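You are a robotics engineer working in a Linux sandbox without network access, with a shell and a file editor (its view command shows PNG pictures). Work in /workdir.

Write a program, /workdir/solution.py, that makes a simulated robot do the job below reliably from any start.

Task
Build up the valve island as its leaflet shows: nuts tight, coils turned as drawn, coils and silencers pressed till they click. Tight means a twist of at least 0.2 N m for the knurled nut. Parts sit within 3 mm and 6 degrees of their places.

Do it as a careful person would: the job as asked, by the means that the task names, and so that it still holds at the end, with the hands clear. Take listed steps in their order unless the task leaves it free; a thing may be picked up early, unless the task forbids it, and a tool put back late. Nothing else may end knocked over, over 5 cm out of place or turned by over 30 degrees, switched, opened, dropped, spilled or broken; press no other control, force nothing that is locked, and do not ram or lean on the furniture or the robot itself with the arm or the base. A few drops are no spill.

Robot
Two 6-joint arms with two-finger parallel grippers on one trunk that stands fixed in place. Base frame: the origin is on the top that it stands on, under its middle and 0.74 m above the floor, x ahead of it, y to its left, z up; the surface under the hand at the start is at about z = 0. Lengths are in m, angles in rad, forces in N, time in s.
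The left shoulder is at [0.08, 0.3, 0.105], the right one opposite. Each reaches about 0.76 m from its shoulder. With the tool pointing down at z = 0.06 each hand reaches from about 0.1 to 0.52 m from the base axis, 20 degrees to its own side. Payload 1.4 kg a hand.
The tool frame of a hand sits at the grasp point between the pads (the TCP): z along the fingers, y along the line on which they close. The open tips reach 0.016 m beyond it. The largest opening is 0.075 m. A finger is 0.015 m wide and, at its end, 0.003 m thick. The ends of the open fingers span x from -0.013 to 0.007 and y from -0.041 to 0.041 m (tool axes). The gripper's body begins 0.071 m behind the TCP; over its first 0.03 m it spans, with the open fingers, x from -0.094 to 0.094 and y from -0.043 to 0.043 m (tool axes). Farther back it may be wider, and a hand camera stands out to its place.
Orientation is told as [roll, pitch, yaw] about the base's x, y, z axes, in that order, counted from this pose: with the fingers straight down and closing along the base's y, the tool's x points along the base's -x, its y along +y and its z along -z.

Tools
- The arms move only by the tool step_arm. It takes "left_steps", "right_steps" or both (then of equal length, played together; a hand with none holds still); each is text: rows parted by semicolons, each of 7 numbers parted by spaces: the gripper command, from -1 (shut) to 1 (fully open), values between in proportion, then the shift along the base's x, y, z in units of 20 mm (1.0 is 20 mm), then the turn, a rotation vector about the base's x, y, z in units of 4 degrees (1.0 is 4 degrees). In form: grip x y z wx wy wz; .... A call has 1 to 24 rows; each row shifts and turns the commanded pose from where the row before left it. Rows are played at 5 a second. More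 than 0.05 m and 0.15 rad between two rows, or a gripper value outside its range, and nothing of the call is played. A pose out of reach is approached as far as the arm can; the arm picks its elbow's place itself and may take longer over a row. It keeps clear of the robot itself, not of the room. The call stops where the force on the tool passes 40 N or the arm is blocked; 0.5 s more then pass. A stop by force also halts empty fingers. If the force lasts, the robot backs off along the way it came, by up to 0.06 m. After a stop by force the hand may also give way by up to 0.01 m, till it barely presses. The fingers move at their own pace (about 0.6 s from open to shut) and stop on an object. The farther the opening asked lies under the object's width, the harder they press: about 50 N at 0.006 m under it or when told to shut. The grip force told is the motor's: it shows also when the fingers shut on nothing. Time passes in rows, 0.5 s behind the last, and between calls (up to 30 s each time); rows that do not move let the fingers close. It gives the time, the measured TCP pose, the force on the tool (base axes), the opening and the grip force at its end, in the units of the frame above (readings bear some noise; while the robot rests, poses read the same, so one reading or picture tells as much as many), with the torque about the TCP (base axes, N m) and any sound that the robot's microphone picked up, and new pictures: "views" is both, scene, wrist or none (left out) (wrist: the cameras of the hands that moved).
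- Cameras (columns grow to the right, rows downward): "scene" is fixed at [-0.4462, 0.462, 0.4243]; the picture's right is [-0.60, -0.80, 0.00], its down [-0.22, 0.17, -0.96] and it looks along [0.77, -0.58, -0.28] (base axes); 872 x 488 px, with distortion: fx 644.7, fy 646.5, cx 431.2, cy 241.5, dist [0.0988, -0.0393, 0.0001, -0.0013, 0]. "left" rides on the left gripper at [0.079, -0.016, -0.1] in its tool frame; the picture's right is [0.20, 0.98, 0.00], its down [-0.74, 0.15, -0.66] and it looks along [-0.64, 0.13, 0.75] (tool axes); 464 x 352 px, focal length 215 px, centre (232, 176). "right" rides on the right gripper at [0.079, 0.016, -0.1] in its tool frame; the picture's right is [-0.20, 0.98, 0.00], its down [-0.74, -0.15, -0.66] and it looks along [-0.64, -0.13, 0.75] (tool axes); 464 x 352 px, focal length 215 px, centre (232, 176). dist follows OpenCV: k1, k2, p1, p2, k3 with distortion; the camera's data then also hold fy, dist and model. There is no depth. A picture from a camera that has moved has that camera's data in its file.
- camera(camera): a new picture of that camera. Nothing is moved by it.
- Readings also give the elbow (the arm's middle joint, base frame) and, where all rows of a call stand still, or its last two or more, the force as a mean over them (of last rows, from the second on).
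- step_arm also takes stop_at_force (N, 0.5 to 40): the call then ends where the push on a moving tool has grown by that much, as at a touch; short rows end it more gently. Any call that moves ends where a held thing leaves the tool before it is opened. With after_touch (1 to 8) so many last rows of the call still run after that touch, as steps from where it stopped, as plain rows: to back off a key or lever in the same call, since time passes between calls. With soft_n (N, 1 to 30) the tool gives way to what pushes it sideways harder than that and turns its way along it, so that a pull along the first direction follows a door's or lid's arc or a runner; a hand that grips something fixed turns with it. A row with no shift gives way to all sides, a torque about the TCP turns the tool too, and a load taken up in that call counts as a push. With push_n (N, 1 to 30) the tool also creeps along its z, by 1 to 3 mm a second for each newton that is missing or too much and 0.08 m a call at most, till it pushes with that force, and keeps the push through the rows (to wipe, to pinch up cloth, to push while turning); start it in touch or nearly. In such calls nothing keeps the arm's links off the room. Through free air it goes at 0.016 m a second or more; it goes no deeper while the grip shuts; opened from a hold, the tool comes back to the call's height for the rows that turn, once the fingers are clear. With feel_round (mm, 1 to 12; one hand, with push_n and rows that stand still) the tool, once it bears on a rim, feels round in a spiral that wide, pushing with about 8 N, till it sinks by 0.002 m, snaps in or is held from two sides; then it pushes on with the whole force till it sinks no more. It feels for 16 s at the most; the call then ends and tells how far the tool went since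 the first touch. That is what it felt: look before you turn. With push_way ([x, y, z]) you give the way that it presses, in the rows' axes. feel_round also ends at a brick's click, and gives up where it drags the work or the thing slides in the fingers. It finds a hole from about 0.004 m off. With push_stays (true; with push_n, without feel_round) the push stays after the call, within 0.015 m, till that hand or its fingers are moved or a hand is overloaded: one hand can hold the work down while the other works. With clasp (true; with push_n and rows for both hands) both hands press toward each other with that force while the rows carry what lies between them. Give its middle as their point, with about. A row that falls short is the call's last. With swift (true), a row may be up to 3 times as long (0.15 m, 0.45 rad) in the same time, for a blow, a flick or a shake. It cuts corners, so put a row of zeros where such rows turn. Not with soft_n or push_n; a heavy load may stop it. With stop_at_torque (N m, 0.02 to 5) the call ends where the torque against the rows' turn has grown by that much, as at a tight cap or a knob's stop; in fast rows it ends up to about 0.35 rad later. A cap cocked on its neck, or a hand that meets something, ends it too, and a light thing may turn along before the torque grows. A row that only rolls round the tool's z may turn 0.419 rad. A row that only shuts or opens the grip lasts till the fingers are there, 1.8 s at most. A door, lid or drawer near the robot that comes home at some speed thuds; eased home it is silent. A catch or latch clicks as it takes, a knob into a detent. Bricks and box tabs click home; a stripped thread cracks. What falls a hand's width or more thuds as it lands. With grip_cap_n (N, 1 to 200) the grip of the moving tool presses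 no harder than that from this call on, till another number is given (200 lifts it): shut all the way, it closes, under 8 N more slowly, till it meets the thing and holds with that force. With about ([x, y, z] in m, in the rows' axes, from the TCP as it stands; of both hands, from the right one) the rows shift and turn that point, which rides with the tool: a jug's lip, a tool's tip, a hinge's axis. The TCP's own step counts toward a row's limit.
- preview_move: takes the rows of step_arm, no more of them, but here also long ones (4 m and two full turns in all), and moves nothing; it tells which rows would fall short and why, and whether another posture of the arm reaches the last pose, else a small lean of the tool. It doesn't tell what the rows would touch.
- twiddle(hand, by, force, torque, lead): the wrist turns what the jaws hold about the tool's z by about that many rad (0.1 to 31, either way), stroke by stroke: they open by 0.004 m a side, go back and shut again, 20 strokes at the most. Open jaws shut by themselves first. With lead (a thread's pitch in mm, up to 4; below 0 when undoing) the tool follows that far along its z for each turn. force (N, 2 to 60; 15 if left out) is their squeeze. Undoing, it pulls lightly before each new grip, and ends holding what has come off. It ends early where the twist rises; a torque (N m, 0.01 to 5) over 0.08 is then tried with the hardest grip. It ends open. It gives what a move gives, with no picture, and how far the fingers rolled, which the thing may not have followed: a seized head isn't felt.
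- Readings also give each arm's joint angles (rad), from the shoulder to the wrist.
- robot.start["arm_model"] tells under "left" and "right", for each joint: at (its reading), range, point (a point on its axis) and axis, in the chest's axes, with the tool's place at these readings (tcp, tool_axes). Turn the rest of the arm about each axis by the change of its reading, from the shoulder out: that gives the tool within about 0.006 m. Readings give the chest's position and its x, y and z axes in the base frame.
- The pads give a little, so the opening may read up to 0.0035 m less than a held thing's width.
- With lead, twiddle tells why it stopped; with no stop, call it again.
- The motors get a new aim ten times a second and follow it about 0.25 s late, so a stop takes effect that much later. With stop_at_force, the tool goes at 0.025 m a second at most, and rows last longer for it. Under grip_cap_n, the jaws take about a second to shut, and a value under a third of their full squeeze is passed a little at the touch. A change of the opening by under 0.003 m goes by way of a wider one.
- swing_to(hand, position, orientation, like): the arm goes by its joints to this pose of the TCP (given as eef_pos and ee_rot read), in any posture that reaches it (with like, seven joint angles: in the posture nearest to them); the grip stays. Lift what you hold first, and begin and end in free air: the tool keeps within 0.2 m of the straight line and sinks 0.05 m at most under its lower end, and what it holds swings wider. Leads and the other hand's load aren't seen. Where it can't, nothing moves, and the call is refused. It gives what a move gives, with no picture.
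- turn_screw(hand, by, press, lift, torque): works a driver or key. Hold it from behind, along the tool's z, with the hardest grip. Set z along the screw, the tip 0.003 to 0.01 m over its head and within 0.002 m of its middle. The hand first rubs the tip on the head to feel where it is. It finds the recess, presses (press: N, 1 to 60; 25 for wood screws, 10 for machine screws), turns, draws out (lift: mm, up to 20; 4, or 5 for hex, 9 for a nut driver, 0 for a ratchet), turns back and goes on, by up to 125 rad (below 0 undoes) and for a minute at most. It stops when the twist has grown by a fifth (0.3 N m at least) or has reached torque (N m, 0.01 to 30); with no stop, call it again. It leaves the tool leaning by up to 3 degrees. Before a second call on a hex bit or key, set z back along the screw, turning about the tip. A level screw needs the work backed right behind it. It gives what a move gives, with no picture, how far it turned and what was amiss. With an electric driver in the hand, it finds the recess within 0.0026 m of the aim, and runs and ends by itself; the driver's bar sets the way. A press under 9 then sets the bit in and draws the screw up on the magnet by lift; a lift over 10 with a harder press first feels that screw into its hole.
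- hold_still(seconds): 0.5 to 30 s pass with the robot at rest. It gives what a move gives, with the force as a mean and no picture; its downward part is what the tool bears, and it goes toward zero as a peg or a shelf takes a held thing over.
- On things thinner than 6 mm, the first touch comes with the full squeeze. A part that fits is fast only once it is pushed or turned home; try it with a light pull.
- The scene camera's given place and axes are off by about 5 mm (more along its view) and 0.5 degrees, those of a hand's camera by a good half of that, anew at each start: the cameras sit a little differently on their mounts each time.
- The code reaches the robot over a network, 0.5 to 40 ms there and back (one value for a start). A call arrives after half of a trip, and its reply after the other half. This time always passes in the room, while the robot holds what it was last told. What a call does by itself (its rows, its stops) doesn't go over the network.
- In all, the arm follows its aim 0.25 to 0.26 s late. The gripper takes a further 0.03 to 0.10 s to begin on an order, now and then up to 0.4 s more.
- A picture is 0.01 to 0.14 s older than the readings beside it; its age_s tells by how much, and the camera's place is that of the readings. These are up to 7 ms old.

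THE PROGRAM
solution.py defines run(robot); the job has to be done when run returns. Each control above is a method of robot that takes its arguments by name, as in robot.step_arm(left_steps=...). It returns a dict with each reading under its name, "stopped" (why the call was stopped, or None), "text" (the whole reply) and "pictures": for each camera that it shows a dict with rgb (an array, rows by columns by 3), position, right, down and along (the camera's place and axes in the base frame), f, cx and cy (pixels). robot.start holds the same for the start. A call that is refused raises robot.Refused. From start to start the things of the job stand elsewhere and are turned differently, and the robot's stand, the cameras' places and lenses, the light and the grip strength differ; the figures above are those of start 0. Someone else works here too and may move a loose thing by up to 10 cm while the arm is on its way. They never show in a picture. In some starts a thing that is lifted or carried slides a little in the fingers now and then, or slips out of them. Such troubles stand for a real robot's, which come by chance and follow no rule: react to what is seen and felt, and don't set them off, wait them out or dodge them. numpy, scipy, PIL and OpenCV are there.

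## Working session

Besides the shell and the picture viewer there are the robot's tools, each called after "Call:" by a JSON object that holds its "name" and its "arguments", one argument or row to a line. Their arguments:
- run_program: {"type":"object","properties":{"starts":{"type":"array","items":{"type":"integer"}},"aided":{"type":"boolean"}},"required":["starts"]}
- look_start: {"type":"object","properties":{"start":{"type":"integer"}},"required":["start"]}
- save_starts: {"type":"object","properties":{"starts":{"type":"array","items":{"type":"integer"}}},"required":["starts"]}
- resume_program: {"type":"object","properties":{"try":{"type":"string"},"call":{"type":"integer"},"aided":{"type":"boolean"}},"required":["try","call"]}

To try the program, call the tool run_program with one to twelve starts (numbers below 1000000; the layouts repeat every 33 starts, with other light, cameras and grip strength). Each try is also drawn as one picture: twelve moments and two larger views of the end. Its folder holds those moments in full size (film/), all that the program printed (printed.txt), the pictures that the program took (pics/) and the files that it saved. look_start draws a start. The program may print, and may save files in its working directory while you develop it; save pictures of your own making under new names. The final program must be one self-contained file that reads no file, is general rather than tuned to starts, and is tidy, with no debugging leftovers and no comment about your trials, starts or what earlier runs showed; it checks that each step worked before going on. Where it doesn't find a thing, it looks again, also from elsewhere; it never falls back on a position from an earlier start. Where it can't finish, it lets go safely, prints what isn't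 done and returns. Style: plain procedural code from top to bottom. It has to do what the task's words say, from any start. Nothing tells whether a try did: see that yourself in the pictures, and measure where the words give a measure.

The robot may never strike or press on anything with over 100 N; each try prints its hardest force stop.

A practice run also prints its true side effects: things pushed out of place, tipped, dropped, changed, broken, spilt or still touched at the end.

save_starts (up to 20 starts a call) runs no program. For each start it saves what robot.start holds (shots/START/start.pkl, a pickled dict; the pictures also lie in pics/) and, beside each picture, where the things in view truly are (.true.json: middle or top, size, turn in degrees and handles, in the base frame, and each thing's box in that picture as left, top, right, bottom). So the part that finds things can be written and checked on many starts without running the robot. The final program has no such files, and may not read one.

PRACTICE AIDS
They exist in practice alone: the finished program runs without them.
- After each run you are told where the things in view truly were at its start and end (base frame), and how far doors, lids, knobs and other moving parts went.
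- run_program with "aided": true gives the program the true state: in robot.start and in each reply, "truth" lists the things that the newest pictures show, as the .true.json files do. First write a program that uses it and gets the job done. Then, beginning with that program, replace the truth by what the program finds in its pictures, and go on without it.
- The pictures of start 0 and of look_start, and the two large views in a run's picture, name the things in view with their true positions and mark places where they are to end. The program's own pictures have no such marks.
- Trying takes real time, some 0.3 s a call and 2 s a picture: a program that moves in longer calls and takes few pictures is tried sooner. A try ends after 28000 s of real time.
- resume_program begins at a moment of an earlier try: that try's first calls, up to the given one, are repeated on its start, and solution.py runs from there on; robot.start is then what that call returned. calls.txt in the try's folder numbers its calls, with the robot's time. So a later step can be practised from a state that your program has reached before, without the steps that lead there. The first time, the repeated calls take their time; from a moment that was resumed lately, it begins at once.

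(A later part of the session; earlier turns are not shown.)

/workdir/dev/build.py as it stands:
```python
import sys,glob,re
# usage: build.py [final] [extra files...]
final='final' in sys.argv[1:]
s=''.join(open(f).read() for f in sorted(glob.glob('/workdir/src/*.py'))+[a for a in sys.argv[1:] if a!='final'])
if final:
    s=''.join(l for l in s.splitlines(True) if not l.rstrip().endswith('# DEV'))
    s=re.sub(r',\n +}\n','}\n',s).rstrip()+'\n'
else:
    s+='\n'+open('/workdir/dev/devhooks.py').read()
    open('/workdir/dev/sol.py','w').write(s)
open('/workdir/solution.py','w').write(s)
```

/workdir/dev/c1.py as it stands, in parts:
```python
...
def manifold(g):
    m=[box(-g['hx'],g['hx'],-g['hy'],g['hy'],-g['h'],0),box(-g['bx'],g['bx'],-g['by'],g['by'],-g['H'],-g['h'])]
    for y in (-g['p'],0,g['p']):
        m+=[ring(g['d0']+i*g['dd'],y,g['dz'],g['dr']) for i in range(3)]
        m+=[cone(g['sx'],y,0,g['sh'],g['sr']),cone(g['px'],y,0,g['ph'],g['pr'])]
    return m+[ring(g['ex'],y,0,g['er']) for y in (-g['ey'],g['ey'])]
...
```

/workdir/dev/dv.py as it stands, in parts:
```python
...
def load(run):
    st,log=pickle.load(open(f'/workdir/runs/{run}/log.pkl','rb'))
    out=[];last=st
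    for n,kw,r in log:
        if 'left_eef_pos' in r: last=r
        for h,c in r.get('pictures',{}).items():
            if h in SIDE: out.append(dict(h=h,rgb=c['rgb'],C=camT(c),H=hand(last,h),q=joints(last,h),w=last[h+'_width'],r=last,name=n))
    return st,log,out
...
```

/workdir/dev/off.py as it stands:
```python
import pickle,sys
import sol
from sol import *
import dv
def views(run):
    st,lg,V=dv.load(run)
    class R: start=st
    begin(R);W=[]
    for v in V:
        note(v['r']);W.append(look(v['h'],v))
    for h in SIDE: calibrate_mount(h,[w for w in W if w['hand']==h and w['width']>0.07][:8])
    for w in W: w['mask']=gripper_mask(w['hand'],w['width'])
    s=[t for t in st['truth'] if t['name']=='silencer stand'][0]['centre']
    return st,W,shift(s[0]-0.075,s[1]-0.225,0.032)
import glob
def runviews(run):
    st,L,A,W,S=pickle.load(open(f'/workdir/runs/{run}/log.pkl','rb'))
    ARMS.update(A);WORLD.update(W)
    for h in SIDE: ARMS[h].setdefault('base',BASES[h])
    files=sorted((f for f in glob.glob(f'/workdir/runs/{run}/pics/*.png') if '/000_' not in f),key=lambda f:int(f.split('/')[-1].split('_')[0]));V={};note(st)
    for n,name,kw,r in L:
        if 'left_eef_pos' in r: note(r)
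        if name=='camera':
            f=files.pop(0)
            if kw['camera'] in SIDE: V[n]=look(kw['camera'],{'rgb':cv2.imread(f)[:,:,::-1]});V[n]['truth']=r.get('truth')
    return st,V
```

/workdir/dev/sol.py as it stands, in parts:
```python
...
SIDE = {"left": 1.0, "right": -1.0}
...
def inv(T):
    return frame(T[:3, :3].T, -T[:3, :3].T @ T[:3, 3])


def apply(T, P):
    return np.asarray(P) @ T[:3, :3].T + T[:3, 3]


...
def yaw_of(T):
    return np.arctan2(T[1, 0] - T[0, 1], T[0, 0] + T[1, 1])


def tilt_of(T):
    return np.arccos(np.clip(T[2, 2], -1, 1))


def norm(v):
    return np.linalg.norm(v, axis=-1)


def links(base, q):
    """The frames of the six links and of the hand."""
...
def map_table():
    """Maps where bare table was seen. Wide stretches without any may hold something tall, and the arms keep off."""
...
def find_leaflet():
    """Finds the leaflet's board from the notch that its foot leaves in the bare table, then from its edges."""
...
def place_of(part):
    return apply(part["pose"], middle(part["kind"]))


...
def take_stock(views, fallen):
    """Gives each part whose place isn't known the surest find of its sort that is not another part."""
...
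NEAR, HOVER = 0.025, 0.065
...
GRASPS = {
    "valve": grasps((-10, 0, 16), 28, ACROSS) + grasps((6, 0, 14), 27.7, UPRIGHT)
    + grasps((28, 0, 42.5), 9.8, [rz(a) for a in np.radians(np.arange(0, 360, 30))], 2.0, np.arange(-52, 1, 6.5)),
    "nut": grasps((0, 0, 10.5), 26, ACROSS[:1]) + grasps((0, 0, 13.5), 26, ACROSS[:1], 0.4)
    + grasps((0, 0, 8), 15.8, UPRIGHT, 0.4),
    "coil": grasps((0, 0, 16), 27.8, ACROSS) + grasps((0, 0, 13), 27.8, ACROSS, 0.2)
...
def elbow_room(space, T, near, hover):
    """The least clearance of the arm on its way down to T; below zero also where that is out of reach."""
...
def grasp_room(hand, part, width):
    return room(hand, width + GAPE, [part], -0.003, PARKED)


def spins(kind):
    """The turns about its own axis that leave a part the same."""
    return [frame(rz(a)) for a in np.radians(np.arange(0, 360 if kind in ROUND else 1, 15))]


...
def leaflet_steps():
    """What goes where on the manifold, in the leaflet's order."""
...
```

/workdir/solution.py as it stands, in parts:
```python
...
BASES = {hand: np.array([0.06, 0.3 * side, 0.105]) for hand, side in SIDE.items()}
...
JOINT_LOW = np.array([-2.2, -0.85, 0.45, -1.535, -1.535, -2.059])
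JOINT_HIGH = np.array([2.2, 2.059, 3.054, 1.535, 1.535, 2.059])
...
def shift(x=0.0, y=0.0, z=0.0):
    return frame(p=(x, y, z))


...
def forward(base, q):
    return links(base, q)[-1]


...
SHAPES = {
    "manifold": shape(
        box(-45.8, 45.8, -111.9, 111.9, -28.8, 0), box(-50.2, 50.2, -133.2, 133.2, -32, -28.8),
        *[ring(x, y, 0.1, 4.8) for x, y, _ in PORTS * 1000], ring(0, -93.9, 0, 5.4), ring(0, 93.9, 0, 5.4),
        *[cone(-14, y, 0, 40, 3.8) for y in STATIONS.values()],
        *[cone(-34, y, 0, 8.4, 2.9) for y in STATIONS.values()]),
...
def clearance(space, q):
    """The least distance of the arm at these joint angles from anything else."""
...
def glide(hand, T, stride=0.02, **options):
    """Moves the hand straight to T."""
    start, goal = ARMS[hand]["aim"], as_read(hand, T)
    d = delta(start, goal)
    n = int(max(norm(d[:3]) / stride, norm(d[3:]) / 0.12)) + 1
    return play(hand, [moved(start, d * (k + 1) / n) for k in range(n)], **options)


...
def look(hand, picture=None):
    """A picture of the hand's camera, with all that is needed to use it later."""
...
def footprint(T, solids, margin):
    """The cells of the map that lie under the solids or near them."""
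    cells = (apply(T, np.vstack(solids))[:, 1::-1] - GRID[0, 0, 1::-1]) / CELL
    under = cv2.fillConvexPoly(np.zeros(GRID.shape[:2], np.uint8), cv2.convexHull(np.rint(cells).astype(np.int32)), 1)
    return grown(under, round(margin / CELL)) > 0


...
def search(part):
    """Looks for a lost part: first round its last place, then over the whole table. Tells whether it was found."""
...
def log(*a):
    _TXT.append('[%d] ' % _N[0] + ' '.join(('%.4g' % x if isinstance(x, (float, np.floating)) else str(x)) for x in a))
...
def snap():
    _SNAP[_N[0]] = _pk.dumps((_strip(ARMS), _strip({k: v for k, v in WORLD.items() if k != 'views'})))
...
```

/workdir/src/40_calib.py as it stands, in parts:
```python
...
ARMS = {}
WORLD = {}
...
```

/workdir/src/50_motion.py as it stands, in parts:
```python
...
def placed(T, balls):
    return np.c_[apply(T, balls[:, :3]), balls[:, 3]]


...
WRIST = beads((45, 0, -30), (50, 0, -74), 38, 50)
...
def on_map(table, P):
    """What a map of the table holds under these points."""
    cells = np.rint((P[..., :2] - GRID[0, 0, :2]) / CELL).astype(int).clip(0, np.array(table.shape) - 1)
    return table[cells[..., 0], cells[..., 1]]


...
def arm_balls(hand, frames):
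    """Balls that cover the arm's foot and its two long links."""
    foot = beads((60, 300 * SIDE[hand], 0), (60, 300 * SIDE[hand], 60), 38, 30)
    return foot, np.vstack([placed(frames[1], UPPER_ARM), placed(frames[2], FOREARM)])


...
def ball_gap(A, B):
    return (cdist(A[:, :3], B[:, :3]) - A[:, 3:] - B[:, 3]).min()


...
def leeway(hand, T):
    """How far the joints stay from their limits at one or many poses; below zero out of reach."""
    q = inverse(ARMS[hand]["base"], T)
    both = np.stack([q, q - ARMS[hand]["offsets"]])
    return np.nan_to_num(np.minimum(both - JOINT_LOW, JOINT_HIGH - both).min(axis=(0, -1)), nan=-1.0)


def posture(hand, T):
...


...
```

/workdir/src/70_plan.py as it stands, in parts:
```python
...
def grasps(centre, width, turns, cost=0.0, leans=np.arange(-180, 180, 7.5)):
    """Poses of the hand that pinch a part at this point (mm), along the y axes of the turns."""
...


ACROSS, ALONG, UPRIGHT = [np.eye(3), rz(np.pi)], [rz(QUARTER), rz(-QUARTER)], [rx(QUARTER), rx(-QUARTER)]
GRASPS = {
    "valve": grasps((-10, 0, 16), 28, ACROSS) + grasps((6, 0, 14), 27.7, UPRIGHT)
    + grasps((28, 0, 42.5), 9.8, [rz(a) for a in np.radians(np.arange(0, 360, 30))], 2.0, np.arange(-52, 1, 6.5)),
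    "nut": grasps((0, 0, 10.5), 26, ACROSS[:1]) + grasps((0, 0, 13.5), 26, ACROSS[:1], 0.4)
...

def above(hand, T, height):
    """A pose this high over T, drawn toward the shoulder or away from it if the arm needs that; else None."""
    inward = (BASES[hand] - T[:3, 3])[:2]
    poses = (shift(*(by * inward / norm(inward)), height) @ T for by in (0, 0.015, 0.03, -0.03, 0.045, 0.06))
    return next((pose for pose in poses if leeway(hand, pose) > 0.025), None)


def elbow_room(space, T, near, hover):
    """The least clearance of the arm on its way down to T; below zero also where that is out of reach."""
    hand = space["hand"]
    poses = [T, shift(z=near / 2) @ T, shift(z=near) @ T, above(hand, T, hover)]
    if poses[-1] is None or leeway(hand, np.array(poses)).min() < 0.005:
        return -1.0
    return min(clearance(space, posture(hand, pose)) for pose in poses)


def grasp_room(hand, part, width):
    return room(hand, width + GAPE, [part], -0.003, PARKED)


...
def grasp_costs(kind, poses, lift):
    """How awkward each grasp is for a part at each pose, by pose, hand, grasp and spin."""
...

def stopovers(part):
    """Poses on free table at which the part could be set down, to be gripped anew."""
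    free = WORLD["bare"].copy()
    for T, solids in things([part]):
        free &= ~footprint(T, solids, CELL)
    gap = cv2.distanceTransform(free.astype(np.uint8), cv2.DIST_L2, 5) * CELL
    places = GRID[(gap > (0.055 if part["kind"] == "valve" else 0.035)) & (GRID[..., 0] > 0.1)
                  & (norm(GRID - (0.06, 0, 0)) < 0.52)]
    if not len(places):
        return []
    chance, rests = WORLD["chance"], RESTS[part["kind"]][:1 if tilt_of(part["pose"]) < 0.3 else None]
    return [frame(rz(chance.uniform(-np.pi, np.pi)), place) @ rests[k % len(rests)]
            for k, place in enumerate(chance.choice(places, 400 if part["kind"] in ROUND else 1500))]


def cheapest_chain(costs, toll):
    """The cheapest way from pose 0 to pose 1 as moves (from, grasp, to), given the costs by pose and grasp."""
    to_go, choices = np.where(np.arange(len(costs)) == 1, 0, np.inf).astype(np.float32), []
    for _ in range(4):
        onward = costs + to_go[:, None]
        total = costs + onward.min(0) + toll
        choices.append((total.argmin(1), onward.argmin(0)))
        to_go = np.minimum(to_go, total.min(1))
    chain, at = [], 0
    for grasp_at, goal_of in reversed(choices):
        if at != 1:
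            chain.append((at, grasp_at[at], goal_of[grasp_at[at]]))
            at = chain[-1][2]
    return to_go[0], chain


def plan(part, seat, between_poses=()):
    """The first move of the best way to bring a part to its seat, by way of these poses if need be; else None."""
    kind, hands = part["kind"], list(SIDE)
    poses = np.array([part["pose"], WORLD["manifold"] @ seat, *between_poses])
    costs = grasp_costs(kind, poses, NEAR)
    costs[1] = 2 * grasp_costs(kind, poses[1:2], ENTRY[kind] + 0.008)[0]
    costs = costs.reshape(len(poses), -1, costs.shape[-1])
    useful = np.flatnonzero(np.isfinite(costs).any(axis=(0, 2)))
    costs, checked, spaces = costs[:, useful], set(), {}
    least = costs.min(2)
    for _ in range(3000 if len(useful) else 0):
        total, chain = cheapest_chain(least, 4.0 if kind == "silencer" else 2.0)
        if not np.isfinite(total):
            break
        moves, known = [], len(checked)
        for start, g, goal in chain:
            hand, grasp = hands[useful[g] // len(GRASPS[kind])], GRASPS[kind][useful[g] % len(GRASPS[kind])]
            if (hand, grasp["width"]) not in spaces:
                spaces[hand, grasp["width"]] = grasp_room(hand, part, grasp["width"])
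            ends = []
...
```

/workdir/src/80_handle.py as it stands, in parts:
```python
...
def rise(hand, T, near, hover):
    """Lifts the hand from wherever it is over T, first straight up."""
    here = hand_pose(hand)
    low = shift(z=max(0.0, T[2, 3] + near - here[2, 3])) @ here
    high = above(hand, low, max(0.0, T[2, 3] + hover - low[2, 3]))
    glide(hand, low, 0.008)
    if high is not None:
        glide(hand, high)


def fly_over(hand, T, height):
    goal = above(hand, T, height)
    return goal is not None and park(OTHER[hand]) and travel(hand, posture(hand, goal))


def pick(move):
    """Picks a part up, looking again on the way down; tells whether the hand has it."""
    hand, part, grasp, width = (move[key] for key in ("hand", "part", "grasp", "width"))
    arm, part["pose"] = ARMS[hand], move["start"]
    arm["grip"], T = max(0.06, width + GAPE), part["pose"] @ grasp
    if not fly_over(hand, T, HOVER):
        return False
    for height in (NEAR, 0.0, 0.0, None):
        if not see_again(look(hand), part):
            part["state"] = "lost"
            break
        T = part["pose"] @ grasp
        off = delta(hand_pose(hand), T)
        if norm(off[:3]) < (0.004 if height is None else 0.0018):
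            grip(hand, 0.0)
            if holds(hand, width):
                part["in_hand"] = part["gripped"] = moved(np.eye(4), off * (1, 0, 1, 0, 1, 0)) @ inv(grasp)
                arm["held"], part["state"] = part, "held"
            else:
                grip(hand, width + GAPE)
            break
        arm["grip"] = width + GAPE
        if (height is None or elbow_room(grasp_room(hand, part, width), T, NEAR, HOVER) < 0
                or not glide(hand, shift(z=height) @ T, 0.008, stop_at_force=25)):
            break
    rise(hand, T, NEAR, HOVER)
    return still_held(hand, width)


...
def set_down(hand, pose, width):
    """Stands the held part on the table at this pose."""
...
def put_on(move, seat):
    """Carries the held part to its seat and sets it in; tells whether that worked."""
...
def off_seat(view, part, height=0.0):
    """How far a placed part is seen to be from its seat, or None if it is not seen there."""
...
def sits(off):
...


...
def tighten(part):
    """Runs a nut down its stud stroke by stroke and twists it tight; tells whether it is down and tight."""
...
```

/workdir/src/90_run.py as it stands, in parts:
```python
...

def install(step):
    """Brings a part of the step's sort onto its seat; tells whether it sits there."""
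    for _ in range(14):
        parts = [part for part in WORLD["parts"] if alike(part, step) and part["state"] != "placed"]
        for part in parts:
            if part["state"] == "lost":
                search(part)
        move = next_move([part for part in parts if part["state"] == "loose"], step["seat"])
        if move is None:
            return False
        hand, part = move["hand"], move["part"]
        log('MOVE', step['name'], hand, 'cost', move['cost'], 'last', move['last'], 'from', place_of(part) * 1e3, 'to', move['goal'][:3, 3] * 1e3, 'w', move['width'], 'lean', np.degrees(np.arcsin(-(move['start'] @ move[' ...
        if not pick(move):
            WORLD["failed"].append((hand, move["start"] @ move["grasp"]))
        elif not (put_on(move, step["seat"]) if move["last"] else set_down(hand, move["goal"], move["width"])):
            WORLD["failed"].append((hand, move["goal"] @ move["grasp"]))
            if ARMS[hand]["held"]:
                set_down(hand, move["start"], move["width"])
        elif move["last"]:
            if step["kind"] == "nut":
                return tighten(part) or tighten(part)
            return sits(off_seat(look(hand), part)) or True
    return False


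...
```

```bash
cd /workdir/dev && cat > t12.py <<'E'
from t8 import *
def parts_of(space,q):
    frames = links(ARMS[space["hand"]]["base"], q)
    tool = np.vstack([placed(frames[6], space["tool"]), placed(frames[3], WRIST)])
    foot, arm = arm_balls(space["hand"], frames)
    balls = np.vstack([tool, arm[5:]])
    beyond = np.abs(balls[:, :3] @ space["turn"] + space["offset"]) - space["half"]
    gaps = norm(beyond.clip(0)) + beyond.max(2).clip(None, 0) - balls[:, 3]
    wrist_ahead = apply(inv(frames[0]), frames[4][:3, 3])[0] - 0.06
    return np.array([gaps.min(), ball_gap(balls, space["fixed"]), ball_gap(tool, np.vstack([foot, arm[:-4]])), wrist_ahead,(tool[:, 2] - tool[:, 3]).min() - space["floor"], (on_map(WORLD["open"], balls) - balls[:, 3]).min()])*1e3
def prep(run):
    st,V=runviews(run);WORLD['views']=list(V.values());print(run,WORLD['manifold'][:3,3]);WORLD['failed']=[]
    for v in V.values(): v['fresh']=True
    WORLD["parts"] = [{"kind": step["kind"], "colour": step["colour"], "state": "lost", "pose": None} for step in leaflet_steps() + [{"kind": "stand", "colour": "grey"}]]
    find_leaflet();map_table();take_stock(WORLD['views'],False)
if __name__=='__main__':
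 for run in ['010_start0','011_start8']:
    prep(run)
    for p in WORLD['parts']:
        if p['kind']!='silencer': continue
        print(place_of(p));R=[]
        for h in SIDE:
            sp=grasp_room(h,p,.016)
            for g in GRASPS['silencer']:
                for s in spins('silencer'):
                    T=p['pose']@s@g['pose']
                    if tilt_of(T)<1.4 and leeway(h,T)>-.3:
                        c=parts_of(sp,posture(h,T));R.append((min(c.min(),leeway(h,T)*100),h,round(np.degrees(np.arcsin(-T[2,0]))),round(np.degrees(yaw_of(T))),posture(h,T).round(2),c.round(),round(elbow_room(sp,T,NEAR,HOVER)*1e3)))
        for r in sorted(R,key=lambda r:-r[0])[:5]: print('   ',*r[1:])
E
python3 t12.py; python3 - <<'E'
import pickle
st=pickle.load(open('/workdir/shots/0/start.pkl','rb'))
for j in st['arm_model']['left']['joints'] if 'joints' in st['arm_model']['left'] else st['arm_model']['left']: print(j)
E
```

```text
010_start0 [ 0.292 -0.122  0.032]
[ 0.355 -0.074  0.022]
    right 0 0 [ 0.6   0.55  1.48  1.12 -0.   -0.6 ] [  8. 222.  49. 344.  23. 232.] 8
    left -7 0 [-0.85  0.97  0.75  1.34  0.1   0.85] [  8. 132.  41. 435.  22. 270.] 8
    right -7 0 [ 0.63  0.44  1.62  0.97 -0.08 -0.63] [  8. 205.  54. 325.  22. 226.] 8
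    right 8 0 [ 0.57  0.66  1.32  1.27  0.07 -0.56] [  7. 234.  44. 363.  22. 246.] 7
    left -15 0 [-0.89  0.83  0.99  1.15  0.2   0.87] [  7. 120.  48. 420.  21. 270.] 7
[0.409 0.075 0.021]
    left -23 0 [-0.59  0.45  1.64  0.72  0.22  0.55] [ 16. 224.  61. 341.  20. 226.] 16
    right -23 0 [ 0.87  0.87  0.94  1.07 -0.3  -0.83] [ 16. 141.  52. 432.  20. 264.] 16
    left -15 0 [-0.56  0.55  1.47  0.9   0.14  0.54] [ 16. 229.  56. 361.  21. 240.] 16
    right -15 0 [ 0.83  1.02  0.64  1.3  -0.19 -0.82] [ 16. 156.  43. 448.  21. 270.] -1000
    left -30 0 [-0.62  0.36  1.8   0.54  0.3   0.56] [ 16. 212.  65. 322.  20. 218.] 16
011_start8 [0.291 0.28  0.032]
[0.19  0.382 0.021]
    left 0 60 [ 0.64 -0.24  2.39  0.99  0.    0.41] [ 24. 230.  34. 135.  23. 142.] 23
    left 0 75 [ 0.69 -0.27  2.41  1.    0.    0.62] [ 28. 224.  53. 129.  23. 142.] 23
    left 0 135 [ 0.8  -0.44  2.52  1.06 -0.    1.56] [ 33. 181.  45.  92.  23. 152.] 23
    left 0 90 [ 0.73 -0.3   2.43  1.01  0.    0.84] [ 32. 216.  53. 122.  23. 150.] 23
    left 0 120 [ 0.79 -0.38  2.49  1.04 -0.    1.3 ] [ 31. 193.  51. 103.  23. 150.] 23
[0.124 0.341 0.022]
    left 37 90 [ 1.2   0.09  2.44  1.23 -0.22  0.3 ] [ 15. 287.  14. 131.  19. 132.] -1000
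    left 22 75 [ 0.97 -0.17  2.48  1.19 -0.13  0.32] [ 11. 245.  10. 110.  20. 146.] 4
    left 45 105 [ 1.41  0.19  2.46  1.23 -0.29  0.31] [ 15. 286.  10. 128.  19. 106.] -1000
    left 37 75 [ 1.02  0.14  2.39  1.25 -0.17  0.23] [  9. 291.  14. 142.  19. 134.] -1000
    left 30 75 [ 1.   -0.01  2.44  1.22 -0.15  0.27] [  8. 276.  11. 127.  19. 136.] -1000
at
range
point
axis
slides
tcp
tool_axes
```

```bash
cd /workdir && python3 - <<'E'
p='src/70_plan.py';s=open(p).read()
a=s.index('def above(');b=s.index('def grasp_room')
s=s[:a]+'''def above(hand, T, height):
    """A pose about this high over T, drawn toward the shoulder or leaning more if the arm needs that."""
    inward = (BASES[hand] - T[:3, 3])[:2]
    poses = [shift(*(by * inward / norm(inward)), height) @ T for by in (0, 0.015, 0.03, 0.045, 0.06)]
    eased = forward(ARMS[hand]["base"], posture(hand, poses[0]).clip(JOINT_LOW + 0.11, JOINT_HIGH - 0.11))
    return next((pose for pose in poses[:5 if norm(inward) > 0.25 else 1] if leeway(hand, pose) > 0.025), eased)


def elbow_room(space, T, near, hover):
    """The least clearance of the arm on its way down to T; below zero also where that is out of reach."""
    hand = space["hand"]
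    poses = np.array([T, shift(z=near / 2) @ T, shift(z=near) @ T, above(hand, T, hover)])
    return min(clearance(space, q) for q in posture(hand, poses)) if leeway(hand, poses).min() > 0.005 else -1.0


'''+s[b:]
s=s.replace('''    "valve": grasps((-10, 0, 16), 28, ACROSS) + grasps((6, 0, 14), 27.7, UPRIGHT)
''','''    "valve": grasps((-10, 0, 16), 28, ACROSS) + grasps((14, 0, 16), 28, ACROSS, 0.5) + grasps((6, 0, 14), 27.7, UPRIGHT)
''')
s=s.replace('''def stopovers(part):''','''def can_pick(part):
    kind, hands = part["kind"], list(SIDE)
    costs = grasp_costs(kind, part["pose"][None], NEAR)[0]
    return any(elbow_room(grasp_room(hands[h], part, GRASPS[kind][g]["width"]),
                          part["pose"] @ spins(kind)[s] @ GRASPS[kind][g]["pose"], NEAR, HOVER) > 0.008
               for h, g, s in sorted(np.argwhere(np.isfinite(costs)).tolist(), key=lambda i: costs[tuple(i)])[:60])


def stopovers(part):''')
s=s.replace('''    free = WORLD["bare"].copy()
''','''    free = WORLD["bare"] & ~footprint(WORLD["manifold"], SHAPES["manifold"]["solids"][:1], 0.03)
''')
s=s.replace('''def plan(part, seat, between_poses=()):
    """The first move of the best way to bring a part to its seat, by way of these poses if need be; else None."""''','''def plan(part, seat, between_poses=()):
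    """The first move of the best way to bring a part to its seat, by way of these poses if need be; else None.

    With no seat, it is the best move to any of these poses.
    """''')
s=s.replace('''WORLD["manifold"] @ seat, *between_poses])''','''WORLD["manifold"] @ (np.eye(4) if seat is None else seat), *between_poses])
    goals = np.arange(len(poses)) > 1 if seat is None else np.arange(len(poses)) == 1''')
s=s.replace('cheapest_chain(least, 4.0','cheapest_chain(least, goals, 4.0')
s=s.replace('''def cheapest_chain(costs, toll):
    """The cheapest way from pose 0 to pose 1 as moves (from, grasp, to), given the costs by pose and grasp."""
    to_go, choices = np.where(np.arange(len(costs)) == 1, 0, np.inf).astype(np.float32), []''','''def cheapest_chain(costs, goals, toll):
    """The cheapest way from pose 0 to a goal as moves (from, grasp, to), given the costs by pose and grasp."""
    to_go, choices = np.where(goals, 0, np.inf).astype(np.float32), []''')
s=s.replace('        if at != 1:\n','        if not goals[at]:\n')
open(p,'w').write(s)
p='src/80_handle.py';s=open(p).read()
s=s.replace('''    high = above(hand, low, max(0.0, T[2, 3] + hover - low[2, 3]))
    glide(hand, low, 0.008)
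    if high is not None:
        glide(hand, high)
''','''    high = above(hand, low, max(0.0, T[2, 3] + hover - low[2, 3]))
    glide(hand, low, 0.008)
    if not np.isnan(high).any():
        glide(hand, high)
''')
s=s.replace('return goal is not None and park','return leeway(hand, goal) > 0 and park')
open(p,'w').write(s)
p='src/90_run.py';s=open(p).read()
s=s.replace('''def install(step):''','''def move_aside(part):
    """Sets a loose part down on free table."""
    for _ in range(4):
        move = (part["state"] == "loose" or search(part)) and plan(part, None, stopovers(part))
        if not move or carry_out(move):
            break


def make_way(steps):
    """Moves aside the parts that could no longer be picked up once the earlier ones are on the manifold."""
    real = WORLD["parts"]
    for part in [part for part in real if part["state"] == "loose" and part["kind"] in ("nut", "coil", "silencer")]:
        earlier = itertools.takewhile(lambda step: step["kind"] != part["kind"], steps)
        WORLD["parts"] = real + [dict(step, state="placed", pose=WORLD["manifold"] @ step["seat"]) for step in earlier]
        shut_in = norm(place_of(part) - WORLD["manifold"][:3, 3]) < 0.15 and not can_pick(part)
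        WORLD["parts"] = real
        if shut_in:
            move_aside(part)


def carry_out(move, seat=None):
    """Picks the part up and sets it down or on its seat. What fails is noted, so that it is next tried otherwise."""
    hand, width = move["hand"], move["width"]
    log('MOVE', move['part']['kind'], hand, 'cost', move['cost'], 'last', move['last'], 'from', place_of(move['part']) * 1e3, 'to', move['goal'][:3, 3] * 1e3, 'w', move['width'], 'lean', np.degrees(np.arcsin(-(move['start'] @ move['grasp'])[2, 0]))); snap()  # DEV
    if not pick(move):
        WORLD["failed"].append((hand, move["start"] @ move["grasp"]))
        log('  PICK FAILED')  # DEV
        return False
    if put_on(move, seat) if move["last"] else set_down(hand, move["goal"], width):
        return True
    WORLD["failed"].append((hand, move["goal"] @ move["grasp"]))
    log('  PUT FAILED')  # DEV
    if ARMS[hand]["held"]:
        set_down(hand, move["start"], width)
    return False


def install(step):''')
a=s.index('        hand, part = move["hand"], move["part"]');b=s.index('    return False\n\n\ndef run')
s=s[:a]+'''        if carry_out(move, step["seat"]) and move["last"]:
            if step["kind"] == "nut":
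                return tighten(move["part"]) or tighten(move["part"])
            return sits(off_seat(look(move["hand"]), move["part"])) or True
'''+s[b:]
open(p,'w').write(s)
E
python3 dev/build.py; python3 -m pyflakes solution.py 2>&1 | head
```

```text
python3.13: No module named pyflakes
```

Call:
{"name": "run_program", "arguments": {
  "starts": [0,7,9],
  "aided": true
}}

```text
start 0: the program ran to its end; ended at 1661 s after 797 calls; force stops 0; side effects: none; picture: runs/012_start0/film.png
truly, at the start (base frame, m): blue valve middle [0.151, 0.209, 0.026], turned -176.0 degrees; yellow valve middle [0.127, 0.015, 0.026], turned -170.0 degrees; red valve middle [0.148, -0.151, 0.026], turned 141.0 degrees; knurled nut middle [0.05, -0.14, 0.008], turned -123.0 degrees; solenoid coil middle [0.168, -0.523, 0.013], turned 94.0 degrees; knurled nut middle [0.398, -0.192, 0.008], turned -149.0 degrees; solenoid coil middle [0.405, -0.108, 0.013], turned 16.0 degrees; knurled nut middle [0.229, -0.416, 0.008], turned -19.0 degrees; solenoid coil middle [0.413, -0.322, 0.013], turned -164.0 degrees; silencer middle [0.411, 0.075, 0.022], turned -7.0 degrees; silencer middle [0.353, -0.072, 0.022], turned 30.0 degrees; silencer stand middle [0.365, 0.105, 0.009], turned -90.0 degrees; leaflet middle [0.599, -0.16, 0.133], turned -81.0 degrees; notebook middle [0.64, 0.35, 0.007], turned -82.0 degrees
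truly, at the end (base frame, m): blue valve middle [0.29, -0.071, 0.058], turned -92.0 degrees; yellow valve middle [0.29, -0.121, 0.058], turned -91.0 degrees; red valve middle [0.29, -0.171, 0.058], turned -91.0 degrees; knurled nut middle [0.276, -0.17, 0.068], turned 167.0 degrees; solenoid coil middle [0.168, -0.523, 0.013], turned 94.0 degrees; knurled nut middle [0.276, -0.07, 0.068], turned -113.0 degrees; solenoid coil middle [0.405, -0.108, 0.013], turned 16.0 degrees; knurled nut middle [0.276, -0.12, 0.068], turned 47.0 degrees; solenoid coil middle [0.326, -0.072, 0.073], turned -90.0 degrees; silencer middle [0.411, 0.075, 0.022], turned -7.0 degrees; silencer middle [0.353, -0.072, 0.022], turned 30.0 degrees; silencer stand middle [0.365, 0.105, 0.009], turned -90.0 degrees; leaflet middle [0.599, -0.16, 0.133], turned -81.0 degrees
Not done: coil of the yellow valve, coil of the red valve, left silencer, right silencer

start 7: the program ran to its end; ended at 949 s after 431 calls; force stops 0; side effects: none; picture: runs/012_start7/film.png
truly, at the start (base frame, m): blue valve middle [0.067, 0.464, 0.026], turned 38.0 degrees; yellow valve middle [0.284, 0.641, 0.026], turned 4.0 degrees; red valve middle [0.388, 0.285, 0.026], turned 19.0 degrees; knurled nut middle [0.39, 0.189, 0.008], turned 46.0 degrees; solenoid coil middle [0.377, -0.047, 0.013], turned -67.0 degrees; knurled nut middle [0.238, -0.142, 0.008], turned 114.0 degrees; solenoid coil middle [0.375, 0.064, 0.013], turned -73.0 degrees; knurled nut middle [0.183, -0.097, 0.008], turned -51.0 degrees; solenoid coil middle [0.08, 0.087, 0.013], turned 30.0 degrees; silencer middle [0.158, 0.366, 0.022], turned 108.0 degrees; silencer middle [0.292, 0.382, 0.022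], turned 38.0 degrees; leaflet middle [0.552, 0.288, 0.133], turned -93.0 degrees; silencer stand middle [0.315, 0.455, 0.009], turned -90.0 degrees
truly, at the end (base frame, m): blue valve middle [0.24, 0.28, 0.058], turned -90.0 degrees; yellow valve middle [0.24, 0.23, 0.058], turned -90.0 degrees; red valve middle [0.24, 0.18, 0.058], turned -90.0 degrees; knurled nut middle [0.226, 0.28, 0.068], turned -66.0 degrees; solenoid coil middle [0.377, -0.047, 0.013], turned -67.0 degrees; knurled nut middle [0.238, -0.142, 0.008], turned 114.0 degrees; solenoid coil middle [0.375, 0.064, 0.013], turned -73.0 degrees; knurled nut middle [0.183, -0.097, 0.008], turned -51.0 degrees; solenoid coil middle [0.08, 0.087, 0.013], turned 30.0 degrees; silencer middle [0.158, 0.366, 0.022], turned 108.0 degrees; silencer middle [0.292, 0.382, 0.022], turned 38.0 degrees; silencer stand middle [0.315, 0.455, 0.009], turned -90.0 degrees; leaflet middle [0.552, 0.288, 0.133], turned -93.0 degrees
Not done: nut of the yellow valve, nut of the red valve, coil of the blue valve, coil of the yellow valve, coil of the red valve, left silencer, right silencer

start 9: the program ran to its end; ended at 712 s after 329 calls; force stops 0; side effects: none; picture: runs/012_start9/film.png
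truly, at the start (base frame, m): blue valve middle [0.267, 0.205, 0.026], turned -99.0 degrees; yellow valve middle [0.195, 0.296, 0.026], turned 73.0 degrees; red valve middle [0.394, 0.347, 0.026], turned 171.0 degrees; knurled nut middle [0.379, -0.11, 0.008], turned -50.0 degrees; solenoid coil middle [0.401, -0.181, 0.013], turned -57.0 degrees; knurled nut middle [0.232, -0.239, 0.008], turned -76.0 degrees; solenoid coil middle [0.173, -0.199, 0.013], turned 64.0 degrees; solenoid coil middle [0.191, -0.413, 0.013], turned -109.0 degrees; silencer middle [0.175, 0.041, 0.022], turned 65.0 degrees; silencer middle [0.476, 0.231, 0.022], turned -29.0 degrees; silencer stand middle [0.365, 0.205, 0.009], turned -90.0 degrees; leaflet middle [0.591, -0.126, 0.133], turned -97.0 degrees; notebook middle [0.64, 0.45, 0.007], turned -82.0 degrees
truly, at the end (base frame, m): blue valve middle [0.29, 0.03, 0.058], turned -89.0 degrees; yellow valve middle [0.29, -0.02, 0.058], turned -90.0 degrees; red valve middle [0.29, -0.07, 0.058], turned -90.0 degrees; knurled nut middle [0.379, -0.11, 0.008], turned -50.0 degrees; solenoid coil middle [0.401, -0.181, 0.013], turned -57.0 degrees; knurled nut middle [0.232, -0.239, 0.008], turned -76.0 degrees; solenoid coil middle [0.173, -0.199, 0.013], turned 64.0 degrees; knurled nut middle [0.063, -0.168, 0.008], turned 7.0 degrees; solenoid coil middle [0.191, -0.413, 0.013], turned -109.0 degrees; silencer middle [0.476, 0.231, 0.022], turned -29.0 degrees; silencer stand middle [0.365, 0.205, 0.009], turned -90.0 degrees; leaflet middle [0.591, -0.126, 0.133], turned -97.0 degrees
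Not done: nut of the blue valve, nut of the yellow valve, nut of the red valve, coil of the blue valve, coil of the yellow valve, coil of the red valve, left silencer, right silencer
```

```bash
cd /workdir && grep -v "play \|mount" runs/012_start0/log.txt | cut -c1-200 | awk 'NR<=28' ; echo ...; grep -v "play \|mount" runs/012_start0/log.txt | cut -c1-200 | tail -52; for s in 7 9; do echo == $s; grep -v "play \|mount" runs/012_start$s/log.txt | cut -c1-200 | tail -16; done
```

```text
[99] leaflet 0.8233 [ 0.51 -0.18] 10.13 19
[99] FOUND red valve [ 149.89 -154.47   26.87] tilt 0.3109 51.6 0.9892
[99] FOUND yellow valve [127.2   14.78  24.7 ] tilt 0.1125 40.24 0.9817
[99] FOUND grey coil [ 408.22 -109.29   13.02] tilt 0.05473 35.59 1
[99] FOUND grey coil [ 415.65 -326.57   12.54] tilt 0.03352 33.87 0.9583
[99] FOUND blue valve [151.75 210.07  26.43] tilt 0.1078 25.09 0.9708
[99] FOUND grey stand [363.44 105.21   8.18] tilt 0.01837 24.97 0.9297
[99] FOUND grey nut [ 400.   -193.26    8.23] tilt 0.04087 23.43 0.9545
[99] FOUND grey coil [ 167.46 -529.33   12.65] tilt 0.05045 20.35 0.9515
[99] FOUND grey nut [  47.74 -142.96    7.66] tilt 0.01636 14.96 0.971
[99] FOUND yellow silencer [413.49  74.08  21.15] tilt 0.04577 11.04 0.863
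[99] FOUND yellow silencer [355.81 -73.14  21.96] tilt 0.01285 8.45 0.8533
[99] FOUND grey nut [ 229.58 -423.16    7.96] tilt 0.02822 6.971 0.8472
[99] MOVE valve left cost 4.702 last True from [151.75 210.07  26.43] to [291.26 -71.48  32.02] w 0.028 lean -7.404
[101]   again valve [ 1.1 -0.2 -0.2  0.4 -0.   0.2] sure 0.9859 like 0.9604 seen 1
[103]   again valve [0.5 0.1 0.2 0.3 0.  0.2] sure 0.9435 like 0.9476 seen 1
[104]    <step_arm> {'left hand out of reach, approached as far as the arm can': "row 4 (row 4: the arm would meet the robot's body; short by 0.003 m and 0.0 rad)"}
[105]   again valve [ 0.6 -1.4  0.1 -0.  -0.1 -0.3] sure 0.9262 like 0.9447 seen 1
[107]   again valve [ 0.   0.   0.2 -0.1 -0.   0. ] sure 0.9336 like 0.9438 seen 1
[109]   PICK FAILED
[109] MOVE valve left cost 5.763 last True from [150.15 207.84  26.69] to [291.26 -71.48  32.02] w 0.028 lean -7.525
[111]   again valve [-1.1  2.2 -0.6  0.3  0.1  0.5] sure 0.9765 like 0.9571 seen 1
[113]   again valve [ 0.3 -0.9  0.4  0.1  0.  -0.3] sure 0.9476 like 0.955 seen 1
[115]   again valve [ 0.4 -1.1  0.2 -0.3  0.1 -0.1] sure 0.9151 like 0.941 seen 1
[117]   again valve [ 0.1  0.   0.1 -0.  -0.   0. ] sure 0.9041 like 0.9394 seen 1
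[119]   PICK FAILED
[119] MOVE valve left cost 6.765 last True from [150.3  208.14  26.7 ] to [291.26 -71.48  32.02] w 0.028 lean -7.391
[121]   again valve [-0.3  1.7 -0.3  0.3  0.   0.3] sure 0.9718 like 0.9587 seen 1
...
[704]   again coil [-0.7  0.6  0.6  0.1 -0.1  1.6] sure 0.9351 like 0.8098 seen 0.9625
[706]   again coil [-0.1 -0.   0.1  0.1  0.   0.1] sure 0.9145 like 0.7963 seen 0.962
[708]   PICK FAILED
[708] MOVE coil right cost 6.856 last True from [ 166.91 -527.09   13.77] to [ 319.37 -121.42   60.02] w 0.0278 lean -0.8528
[711]   again coil [ 0.9  0.2 -0.1 -0.1  0.  -0.7] sure 0.9118 like 0.7107 seen 1
[713]   again coil [-0.1  0.3 -0.   0.  -0.   0.6] sure 0.9245 like 0.7057 seen 1
[715]   again coil [ 0.1  0.1  0.1  0.   0.1 -0.1] sure 0.9096 like 0.6272 seen 1
[717]   again coil [ 0. -0. -0. -0.  0.  0.] sure 0.9209 like 0.6347 seen 1
[719]   PICK FAILED
[719] MOVE coil right cost 7.021 last False from [ 165.99 -527.72   13.68] to [ 254.89 -463.73    0.  ] w 0.0278 lean 0.7826
[722]   again coil [-1.  -0.1  0.5  0.2  0.  -0.3] sure 0.9434 like 0.7132 seen 1
[724]   again coil [-0.7  0.   0.1  0.1  0.1 -0.1] sure 0.9267 like 0.7434 seen 1
[726]   again coil [-0.  -0.6  0.3 -0.1  0.2  0.3] sure 0.9234 like 0.6379 seen 0.9631
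[728]   again coil [-0.  -0.1  0.1 -0.1  0.1  0. ] sure 0.9091 like 0.608 seen 0.9631
[730]   PICK FAILED
[730] MOVE coil right cost 7.045 last False from [ 406.51 -109.8    13.15] to [ 244.07 -485.29    0.  ] w 0.0278 lean -0.1316
[733]   again coil [-0.5 -0.3  0.1  0.1  0.1 -0.2] sure 0.9748 like 0.9234 seen 1
[735]   again coil [ 0.2  0.3 -0.5  0.2  0.1 -0.2] sure 0.9588 like 0.9355 seen 1
[737]   again coil [-0.   0.1 -0.3  0.   0.2  0.1] sure 0.9124 like 0.6444 seen 1
[739]   again coil [-0.1  0.1  0.1  0.1  0.1 -0. ] sure 0.945 like 0.6381 seen 1
[741]   PICK FAILED
[741] MOVE coil right cost 7.397 last True from [ 406.54 -110.04   12.53] to [ 319.37 -121.42   60.02] w 0.0278 lean -14.33
[744]   again coil [ 1.7 -0.1 -0.3 -0.1 -0.1 -0.9] sure 0.8824 like 0.85 seen 1
[746]   again coil [ 0.5 -0.4  0.3 -0.2 -0.1 -0.3] sure 0.8688 like 0.8192 seen 1
[748]   again coil [-0.1  0.   0.1 -0.2 -0.1  0.1] sure 0.8889 like 0.8037 seen 0.9563
[750]   again coil [-0.3  0.4  0.6  0.1 -0.1  1.6] sure 0.9539 like 0.7967 seen 0.95
[752]   PICK FAILED
[752] MOVE coil right cost 7.807 last True from [ 167.54 -526.76   14.6 ] to [ 319.37 -121.42   60.02] w 0.0278 lean -0.4005
[755]   again coil [ 0.7  0.4 -0.5 -0.1 -0.1 -0.5] sure 0.9412 like 0.6989 seen 1
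[757]   again coil [ 0.8  0.3 -0.6 -0.  -0.1  0.5] sure 0.9245 like 0.7017 seen 1
[759]   again coil [ 0.3  0.3  0.2  0.  -0.  -0.1] sure 0.887 like 0.6228 seen 1
[761]   again coil [ 0.1 -0.  -0.1 -0.  -0.  -0. ] sure 0.8927 like 0.6271 seen 1
[763]   PICK FAILED
[763] MOVE coil right cost 8.017 last False from [ 165.86 -527.77   13.71] to [ 285.5  -436.55    0.  ] w 0.0278 lean 0.693
[766]   again coil [-1.4 -0.5  0.7  0.2 -0.   0. ] sure 0.956 like 0.708 seen 1
[768]   again coil [-0.7  0.  -0.2  0.1  0.1 -0.2] sure 0.9005 like 0.7259 seen 1
[770]   again coil [ 0.  -0.3  0.5 -0.1  0.2  0.4] sure 0.9299 like 0.6129 seen 0.9862
[772]   again coil [-0.   0.1  0.2 -0.1  0.1 -0.2] sure 0.9 like 0.6251 seen 0.9677
[774]   PICK FAILED
[774] MOVE coil right cost 8.036 last False from [ 405.97 -108.37   13.31] to [ 317.33 -367.49    0.  ] w 0.0278 lean -0.2558
[777]   again coil [-1.9 -0.4 -0.   0.   0.1 -0.5] sure 1 like 0.9254 seen 1
[779]   again coil [-0.5 -0.2 -0.3  0.   0.1 -0.1] sure 0.9691 like 0.938 seen 1
[781]   again coil [ 0.1  0.1 -0.3 -0.   0.2  0.3] sure 0.9312 like 0.7088 seen 1
[783]   again coil [ 0.3  0.1  0.1  0.   0.1 -0.2] sure 0.9495 like 0.659 seen 1
[785]   PICK FAILED
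[785] MOVE coil right cost 8.359 last True from [ 406.97 -110.12   12.77] to [ 319.37 -121.42   60.02] w 0.0278 lean -14.3
[788]   again coil [ 2.   0.1 -0.5 -0.1 -0.1 -1.1] sure 0.8971 like 0.8566 seen 1
[790]   again coil [ 0.  -0.   0.4 -0.1 -0.1 -0.2] sure 0.8562 like 0.8478 seen 1
[792]   again coil [-0.7  0.7  0.5  0.1 -0.2  1.5] sure 0.9167 like 0.7711 seen 0.9689
[794]   again coil [-0.7 -0.1  0.1  0.1 -0.1  0.4] sure 0.9464 like 0.8001 seen 0.9825
[796]   PICK FAILED
[797] real s 958.4 cpu 323.4
== 7
[419]   PICK FAILED
[419] MOVE nut left cost 4.957 last True from [ 238.4  -143.83    8.13] to [227.87 231.28  60.02] w 0.026 lean -7.501
[421]    <step_arm> {'left hand out of reach, approached as far as the arm can': 'row 9 (row 9: the arm would meet the other arm; short by 0.007 m and 0.035 rad)'}
[421]   PICK FAILED
[421] MOVE nut left cost 4.963 last True from [ 238.4  -143.83    8.13] to [227.87 231.28  60.02] w 0.026 lean -7.517
[422]    <step_arm> {'left hand out of reach, approached as far as the arm can': 'row 12 (row 12: the arm would meet the other arm; short by 0.009 m and 0.035 rad)'}
[422]   PICK FAILED
[422] MOVE nut left cost 4.974 last True from [ 238.4  -143.83    8.13] to [227.87 231.28  60.02] w 0.026 lean -7.491
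[424]    <step_arm> {'left hand out of reach, approached as far as the arm can': 'row 12 (row 12: the arm would meet the other arm; short by 0.02 m and 0.105 rad)'}
[424]   PICK FAILED
[424] MOVE nut left cost 5.02 last True from [ 238.4  -143.83    8.13] to [227.87 231.28  60.02] w 0.026 lean -7.484
[426]   again nut [ 6.5  1.9 -0.1  0.   0.  -0. ] sure 0.5976 like 0.7418 seen 1
[427]    <step_arm> {'left hand out of reach, approached as far as the arm can': 'row 3 (row 3: the arm would meet the other arm; short by 0.005 m and 0.0 rad)'}
[429]    <step_arm> {'left hand out of reach, approached as far as the arm can': 'row 1 (row 1: the arm would meet the other arm; short by 0.013 m and 0.0 rad)'}
[429]   PICK FAILED
[431] real s 427.1 cpu 89.46
== 9
[303]    <step_arm> {'right hand out of reach, approached as far as the arm can': "row 2 (row 2: the arm would meet the robot's body; short by 0.006 m and 0.0 rad)"}
[305]   PICK FAILED
[305] MOVE nut right cost 4.556 last True from [  61.73 -167.95    9.02] to [276.52  31.5   60.02] w 0.026 lean -7.454
[309]   again nut [-0.8 -2.8  0.5 -0.  -0.1 -0. ] sure 0.8706 like 0.6081 seen 1
[310]    <step_arm> {'right hand out of reach, approached as far as the arm can': "row 2 (row 2: the arm would meet the robot's body; short by 0.006 m and 0.0 rad)"}
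[312]   PICK FAILED
[312] MOVE nut left cost 4.467 last True from [  61.79 -165.07    9.5 ] to [276.52  31.5   60.02] w 0.026 lean -7.444
[317]   again nut [ 3.7 -1.   0.9  0.  -0.   0. ] sure 0.6343 like 0.5055 seen 1
[318]    <step_arm> {'left hand out of reach, approached as far as the arm can': "row 5 (row 5: the arm would meet the robot's body; short by 0.007 m and 0.0 rad)"}
[320]   PICK FAILED
[320] MOVE nut left cost 4.647 last True from [  64.53 -167.77   10.37] to [276.52  31.5   60.02] w 0.026 lean -14.95
[322]   again nut [ 2.7 -3.9 -0.5  0.   0.1  0. ] sure 0.675 like 0.6394 seen 0.8989
[324]   again nut [-1.3 -0.4  1.1  0.1 -0.   0. ] sure 0.673 like 0.5897 seen 0.8288
[325]    <step_arm> {'left hand out of reach, approached as far as the arm can': "row 1 (row 1: the arm would meet the robot's body; short by 0.006 m and 0.0 rad)"}
[327]   PICK FAILED
[329] real s 372.4 cpu 129.3
```

```bash
cd /workdir && grep -E "^\[(10[5-9]|72[89]|730)\]" runs/012_start0/log.txt | cut -c1-200; grep -E "error|lowered|FELT|pushed|OFF SEAT|TWIST|SLI|PUT|strokes|stroke True" runs/012_start0/log.txt | cut -c1-150; grep -h "would meet" runs/012_*/log.txt | wc -l
```

```text
[105]   again valve [ 0.6 -1.4  0.1 -0.  -0.1 -0.3] sure 0.9262 like 0.9447 seen 1
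[106] play left 1 {'stop_at_force': 25} lag [-1.1  2.5  3.2  0.4  0.6 -0.8] F [ 2.6 -0.7  1.7] T [ 0.13  0.26 -0.14] w 0.046 0.1
[107]   again valve [ 0.   0.   0.2 -0.1 -0.   0. ] sure 0.9336 like 0.9438 seen 1
[108] play left 4 {} lag [-0.3  1.9  1.8  0.1 -0.2  0.5] F [-0.5 -0.9 -1. ] T [ 0.05 -0.02  0.01] w 0.046 0.1
[109] play left 2 {} lag [-0.5  1.7  2.8  0.1 -0.2  0.5] F [-1.3  1.2 -1.5] T [ 0.03 -0.02  0.01] w 0.046 0
[109]   PICK FAILED
[109] MOVE valve left cost 5.763 last True from [150.15 207.84  26.69] to [291.26 -71.48  32.02] w 0.028 lean -7.525
[728]   again coil [-0.  -0.1  0.1 -0.1  0.1  0. ] sure 0.9091 like 0.608 seen 0.9631
[729] play right 4 {} lag [-1.   1.6 -7.   0.   0.  -0.2] F [ 0.7 -0.3 -1.8] T [-0.01 -0.01  0.03] w 0.0455 0
[730] play right 2 {} lag [-2.2  1.6 -7.8  0.1  0.  -0.2] F [ 0.2  0.2 -2. ] T [-0.02 -0.02  0.01] w 0.0455 0
[730]   PICK FAILED
[730] MOVE coil right cost 7.045 last False from [ 406.51 -109.8    13.15] to [ 244.07 -485.29    0.  ] w 0.0278 lean -0.1316
[188]   error [-0.3  2.4  0.9  0.2  0.2 -0.1]
[190]   error [-0.2 -1.  -1.6  0.   0.   0.1]
[192]   error [ 0.1 -0.6  0.4 -0.   0.1  0.1]
[194]   error [ 0.2 -0.2  0.1  0.1  0.  -0.1]
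[195]   lowered 0.6726 
[196]   pushed -0.1233  [2.8 1.9 8. ]
[200]   OFF SEAT valve [ 0.  -0.1 -0.1 -0.2  0.2 -0. ] 0.9375 195
[218]   error [ 2.3 -0.7  3.3 -0.2 -0.8  0.2]
[220]   error [-0.3 -0.8  3.  -0.1  0.  -0.3]
[222]   error [-0.5 -0.1 -0.3 -0.1  0.1 -0.2]
[223]   lowered -3.238 
[224]   pushed -4.548  [ 1.3 -2.   7.5]
[228]   OFF SEAT valve [ 0.1  0.1  0.2  0.5 -0.3 -0.2] 0.8089 182
[265]   error [-2.  -0.3  0.2 -0.2 -0.3 -0.2]
[267]   error [-0.1  0.3  0.4  0.1  0.1 -0.4]
[268]   lowered -0.1252 
[269]   pushed -0.934  [3.4 0.9 8.8]
[273]   OFF SEAT valve [-0.  -0.  -0.2 -0.5  0.1 -0. ] 0.9663 201
[284]   SLID
[287]   error [0.4 0.6 2.4 0.3 0.1 0. ]
[289]   error [-0.2 -0.1  0.3  0.2 -0.2  0. ]
[290]   lowered -1.039 
[291]   pushed -1.239  [1.3 1.5 6.9]
[294]   strokes right 2.508 -0.8916 0.008383 0
[297]   OFF SEAT nut [-0.  -0.   7.3  0.1  0.1  0. ] 0.9118 93
[367]   stroke True 0 1.519 [-0.1  -0.06 -0.08] [0.5 3.3 1.9]
[371]   TWIST [ 0.01 -0.12  0.42] [0.  1.  0.3] 0.0247
[376]   OFF SEAT nut [-0.1 -0.  -0.2  0.2 -0.3  0. ] 0.77 77
[394]   error [-1.6 -0.7  0.4  0.2  0.2 -0. ]
[396]   error [-0.4  0.1  0.3  0.3  0.2 -0. ]
[397]   lowered 0.2444 
[398]   pushed 0.2444  [3.6 1.7 4.6]
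[401]   strokes right 2.385 -1.015 -0.01471 0
[404]   OFF SEAT nut [ 0.  -0.   7.1  0.  -0.1  0. ] 0.9314 95
[477]   OFF SEAT nut [ 0.   0.  -0.3 -0.1  0.   0. ] 0.8586 85
[479]   strokes right 2.385 -1.015 -0.01471 0
[482]   OFF SEAT nut [-0.1  0.1 -0.1 -0.3 -0.1  0. ] 0.9592 94
[486]   stroke True 0 0.8514 [-0.06 -0.1  -0.08] [-0.7  0.8  0.3]
[490]   TWIST [ 0.21 -0.05  0.56] [-0.9 -0.4  0.3] 0.0247
[495]   OFF SEAT nut [ 0.   0.1 -0.4  0.1  0.2  0. ] 0.9 90
[524]   SLID
[527]   error [-1.   0.   0.8  0.1 -0.1 -0. ]
[529]   error [-1.2 -0.2 -0.8  0.1  0.  -0. ]
[531]   error [-0.1 -0.   0.2  0.1  0.1 -0. ]
[532]   lowered 1.09 
[533]   pushed 1.09  [2.6 1.1 4.8]
[536]   strokes right 2.231 -1.169 0.03143 0
[539]   OFF SEAT nut [-0.   0.1  7.3 -0.3 -0.4  0. ] 0.9118 93
[609]   stroke True 0 1.422 [-0.13 -0.06 -0.1 ] [1.9 1.9 2.2]
[613]   TWIST [ 0.24 -0.13  0.36] [ 1.   0.2 -0.3] 0.0247
[618]   OFF SEAT nut [ 0.   0.1 -0.5 -0.2  0.2  0. ] 0.7778 77
[634]   error [-0.5 -0.8  1.5  0.4 -0.2 -0.3]
[636]   error [-0.3 -0.3  0.   0.  -0.2 -0.2]
[637]   lowered 0.43 
[638]   pushed -3.185 snap [ 3.5  3.2 17.5]
[642]   OFF SEAT coil [-0.2 -0.7 -0.3  1.3  0.  -0.2] 0.8639 127
24
```

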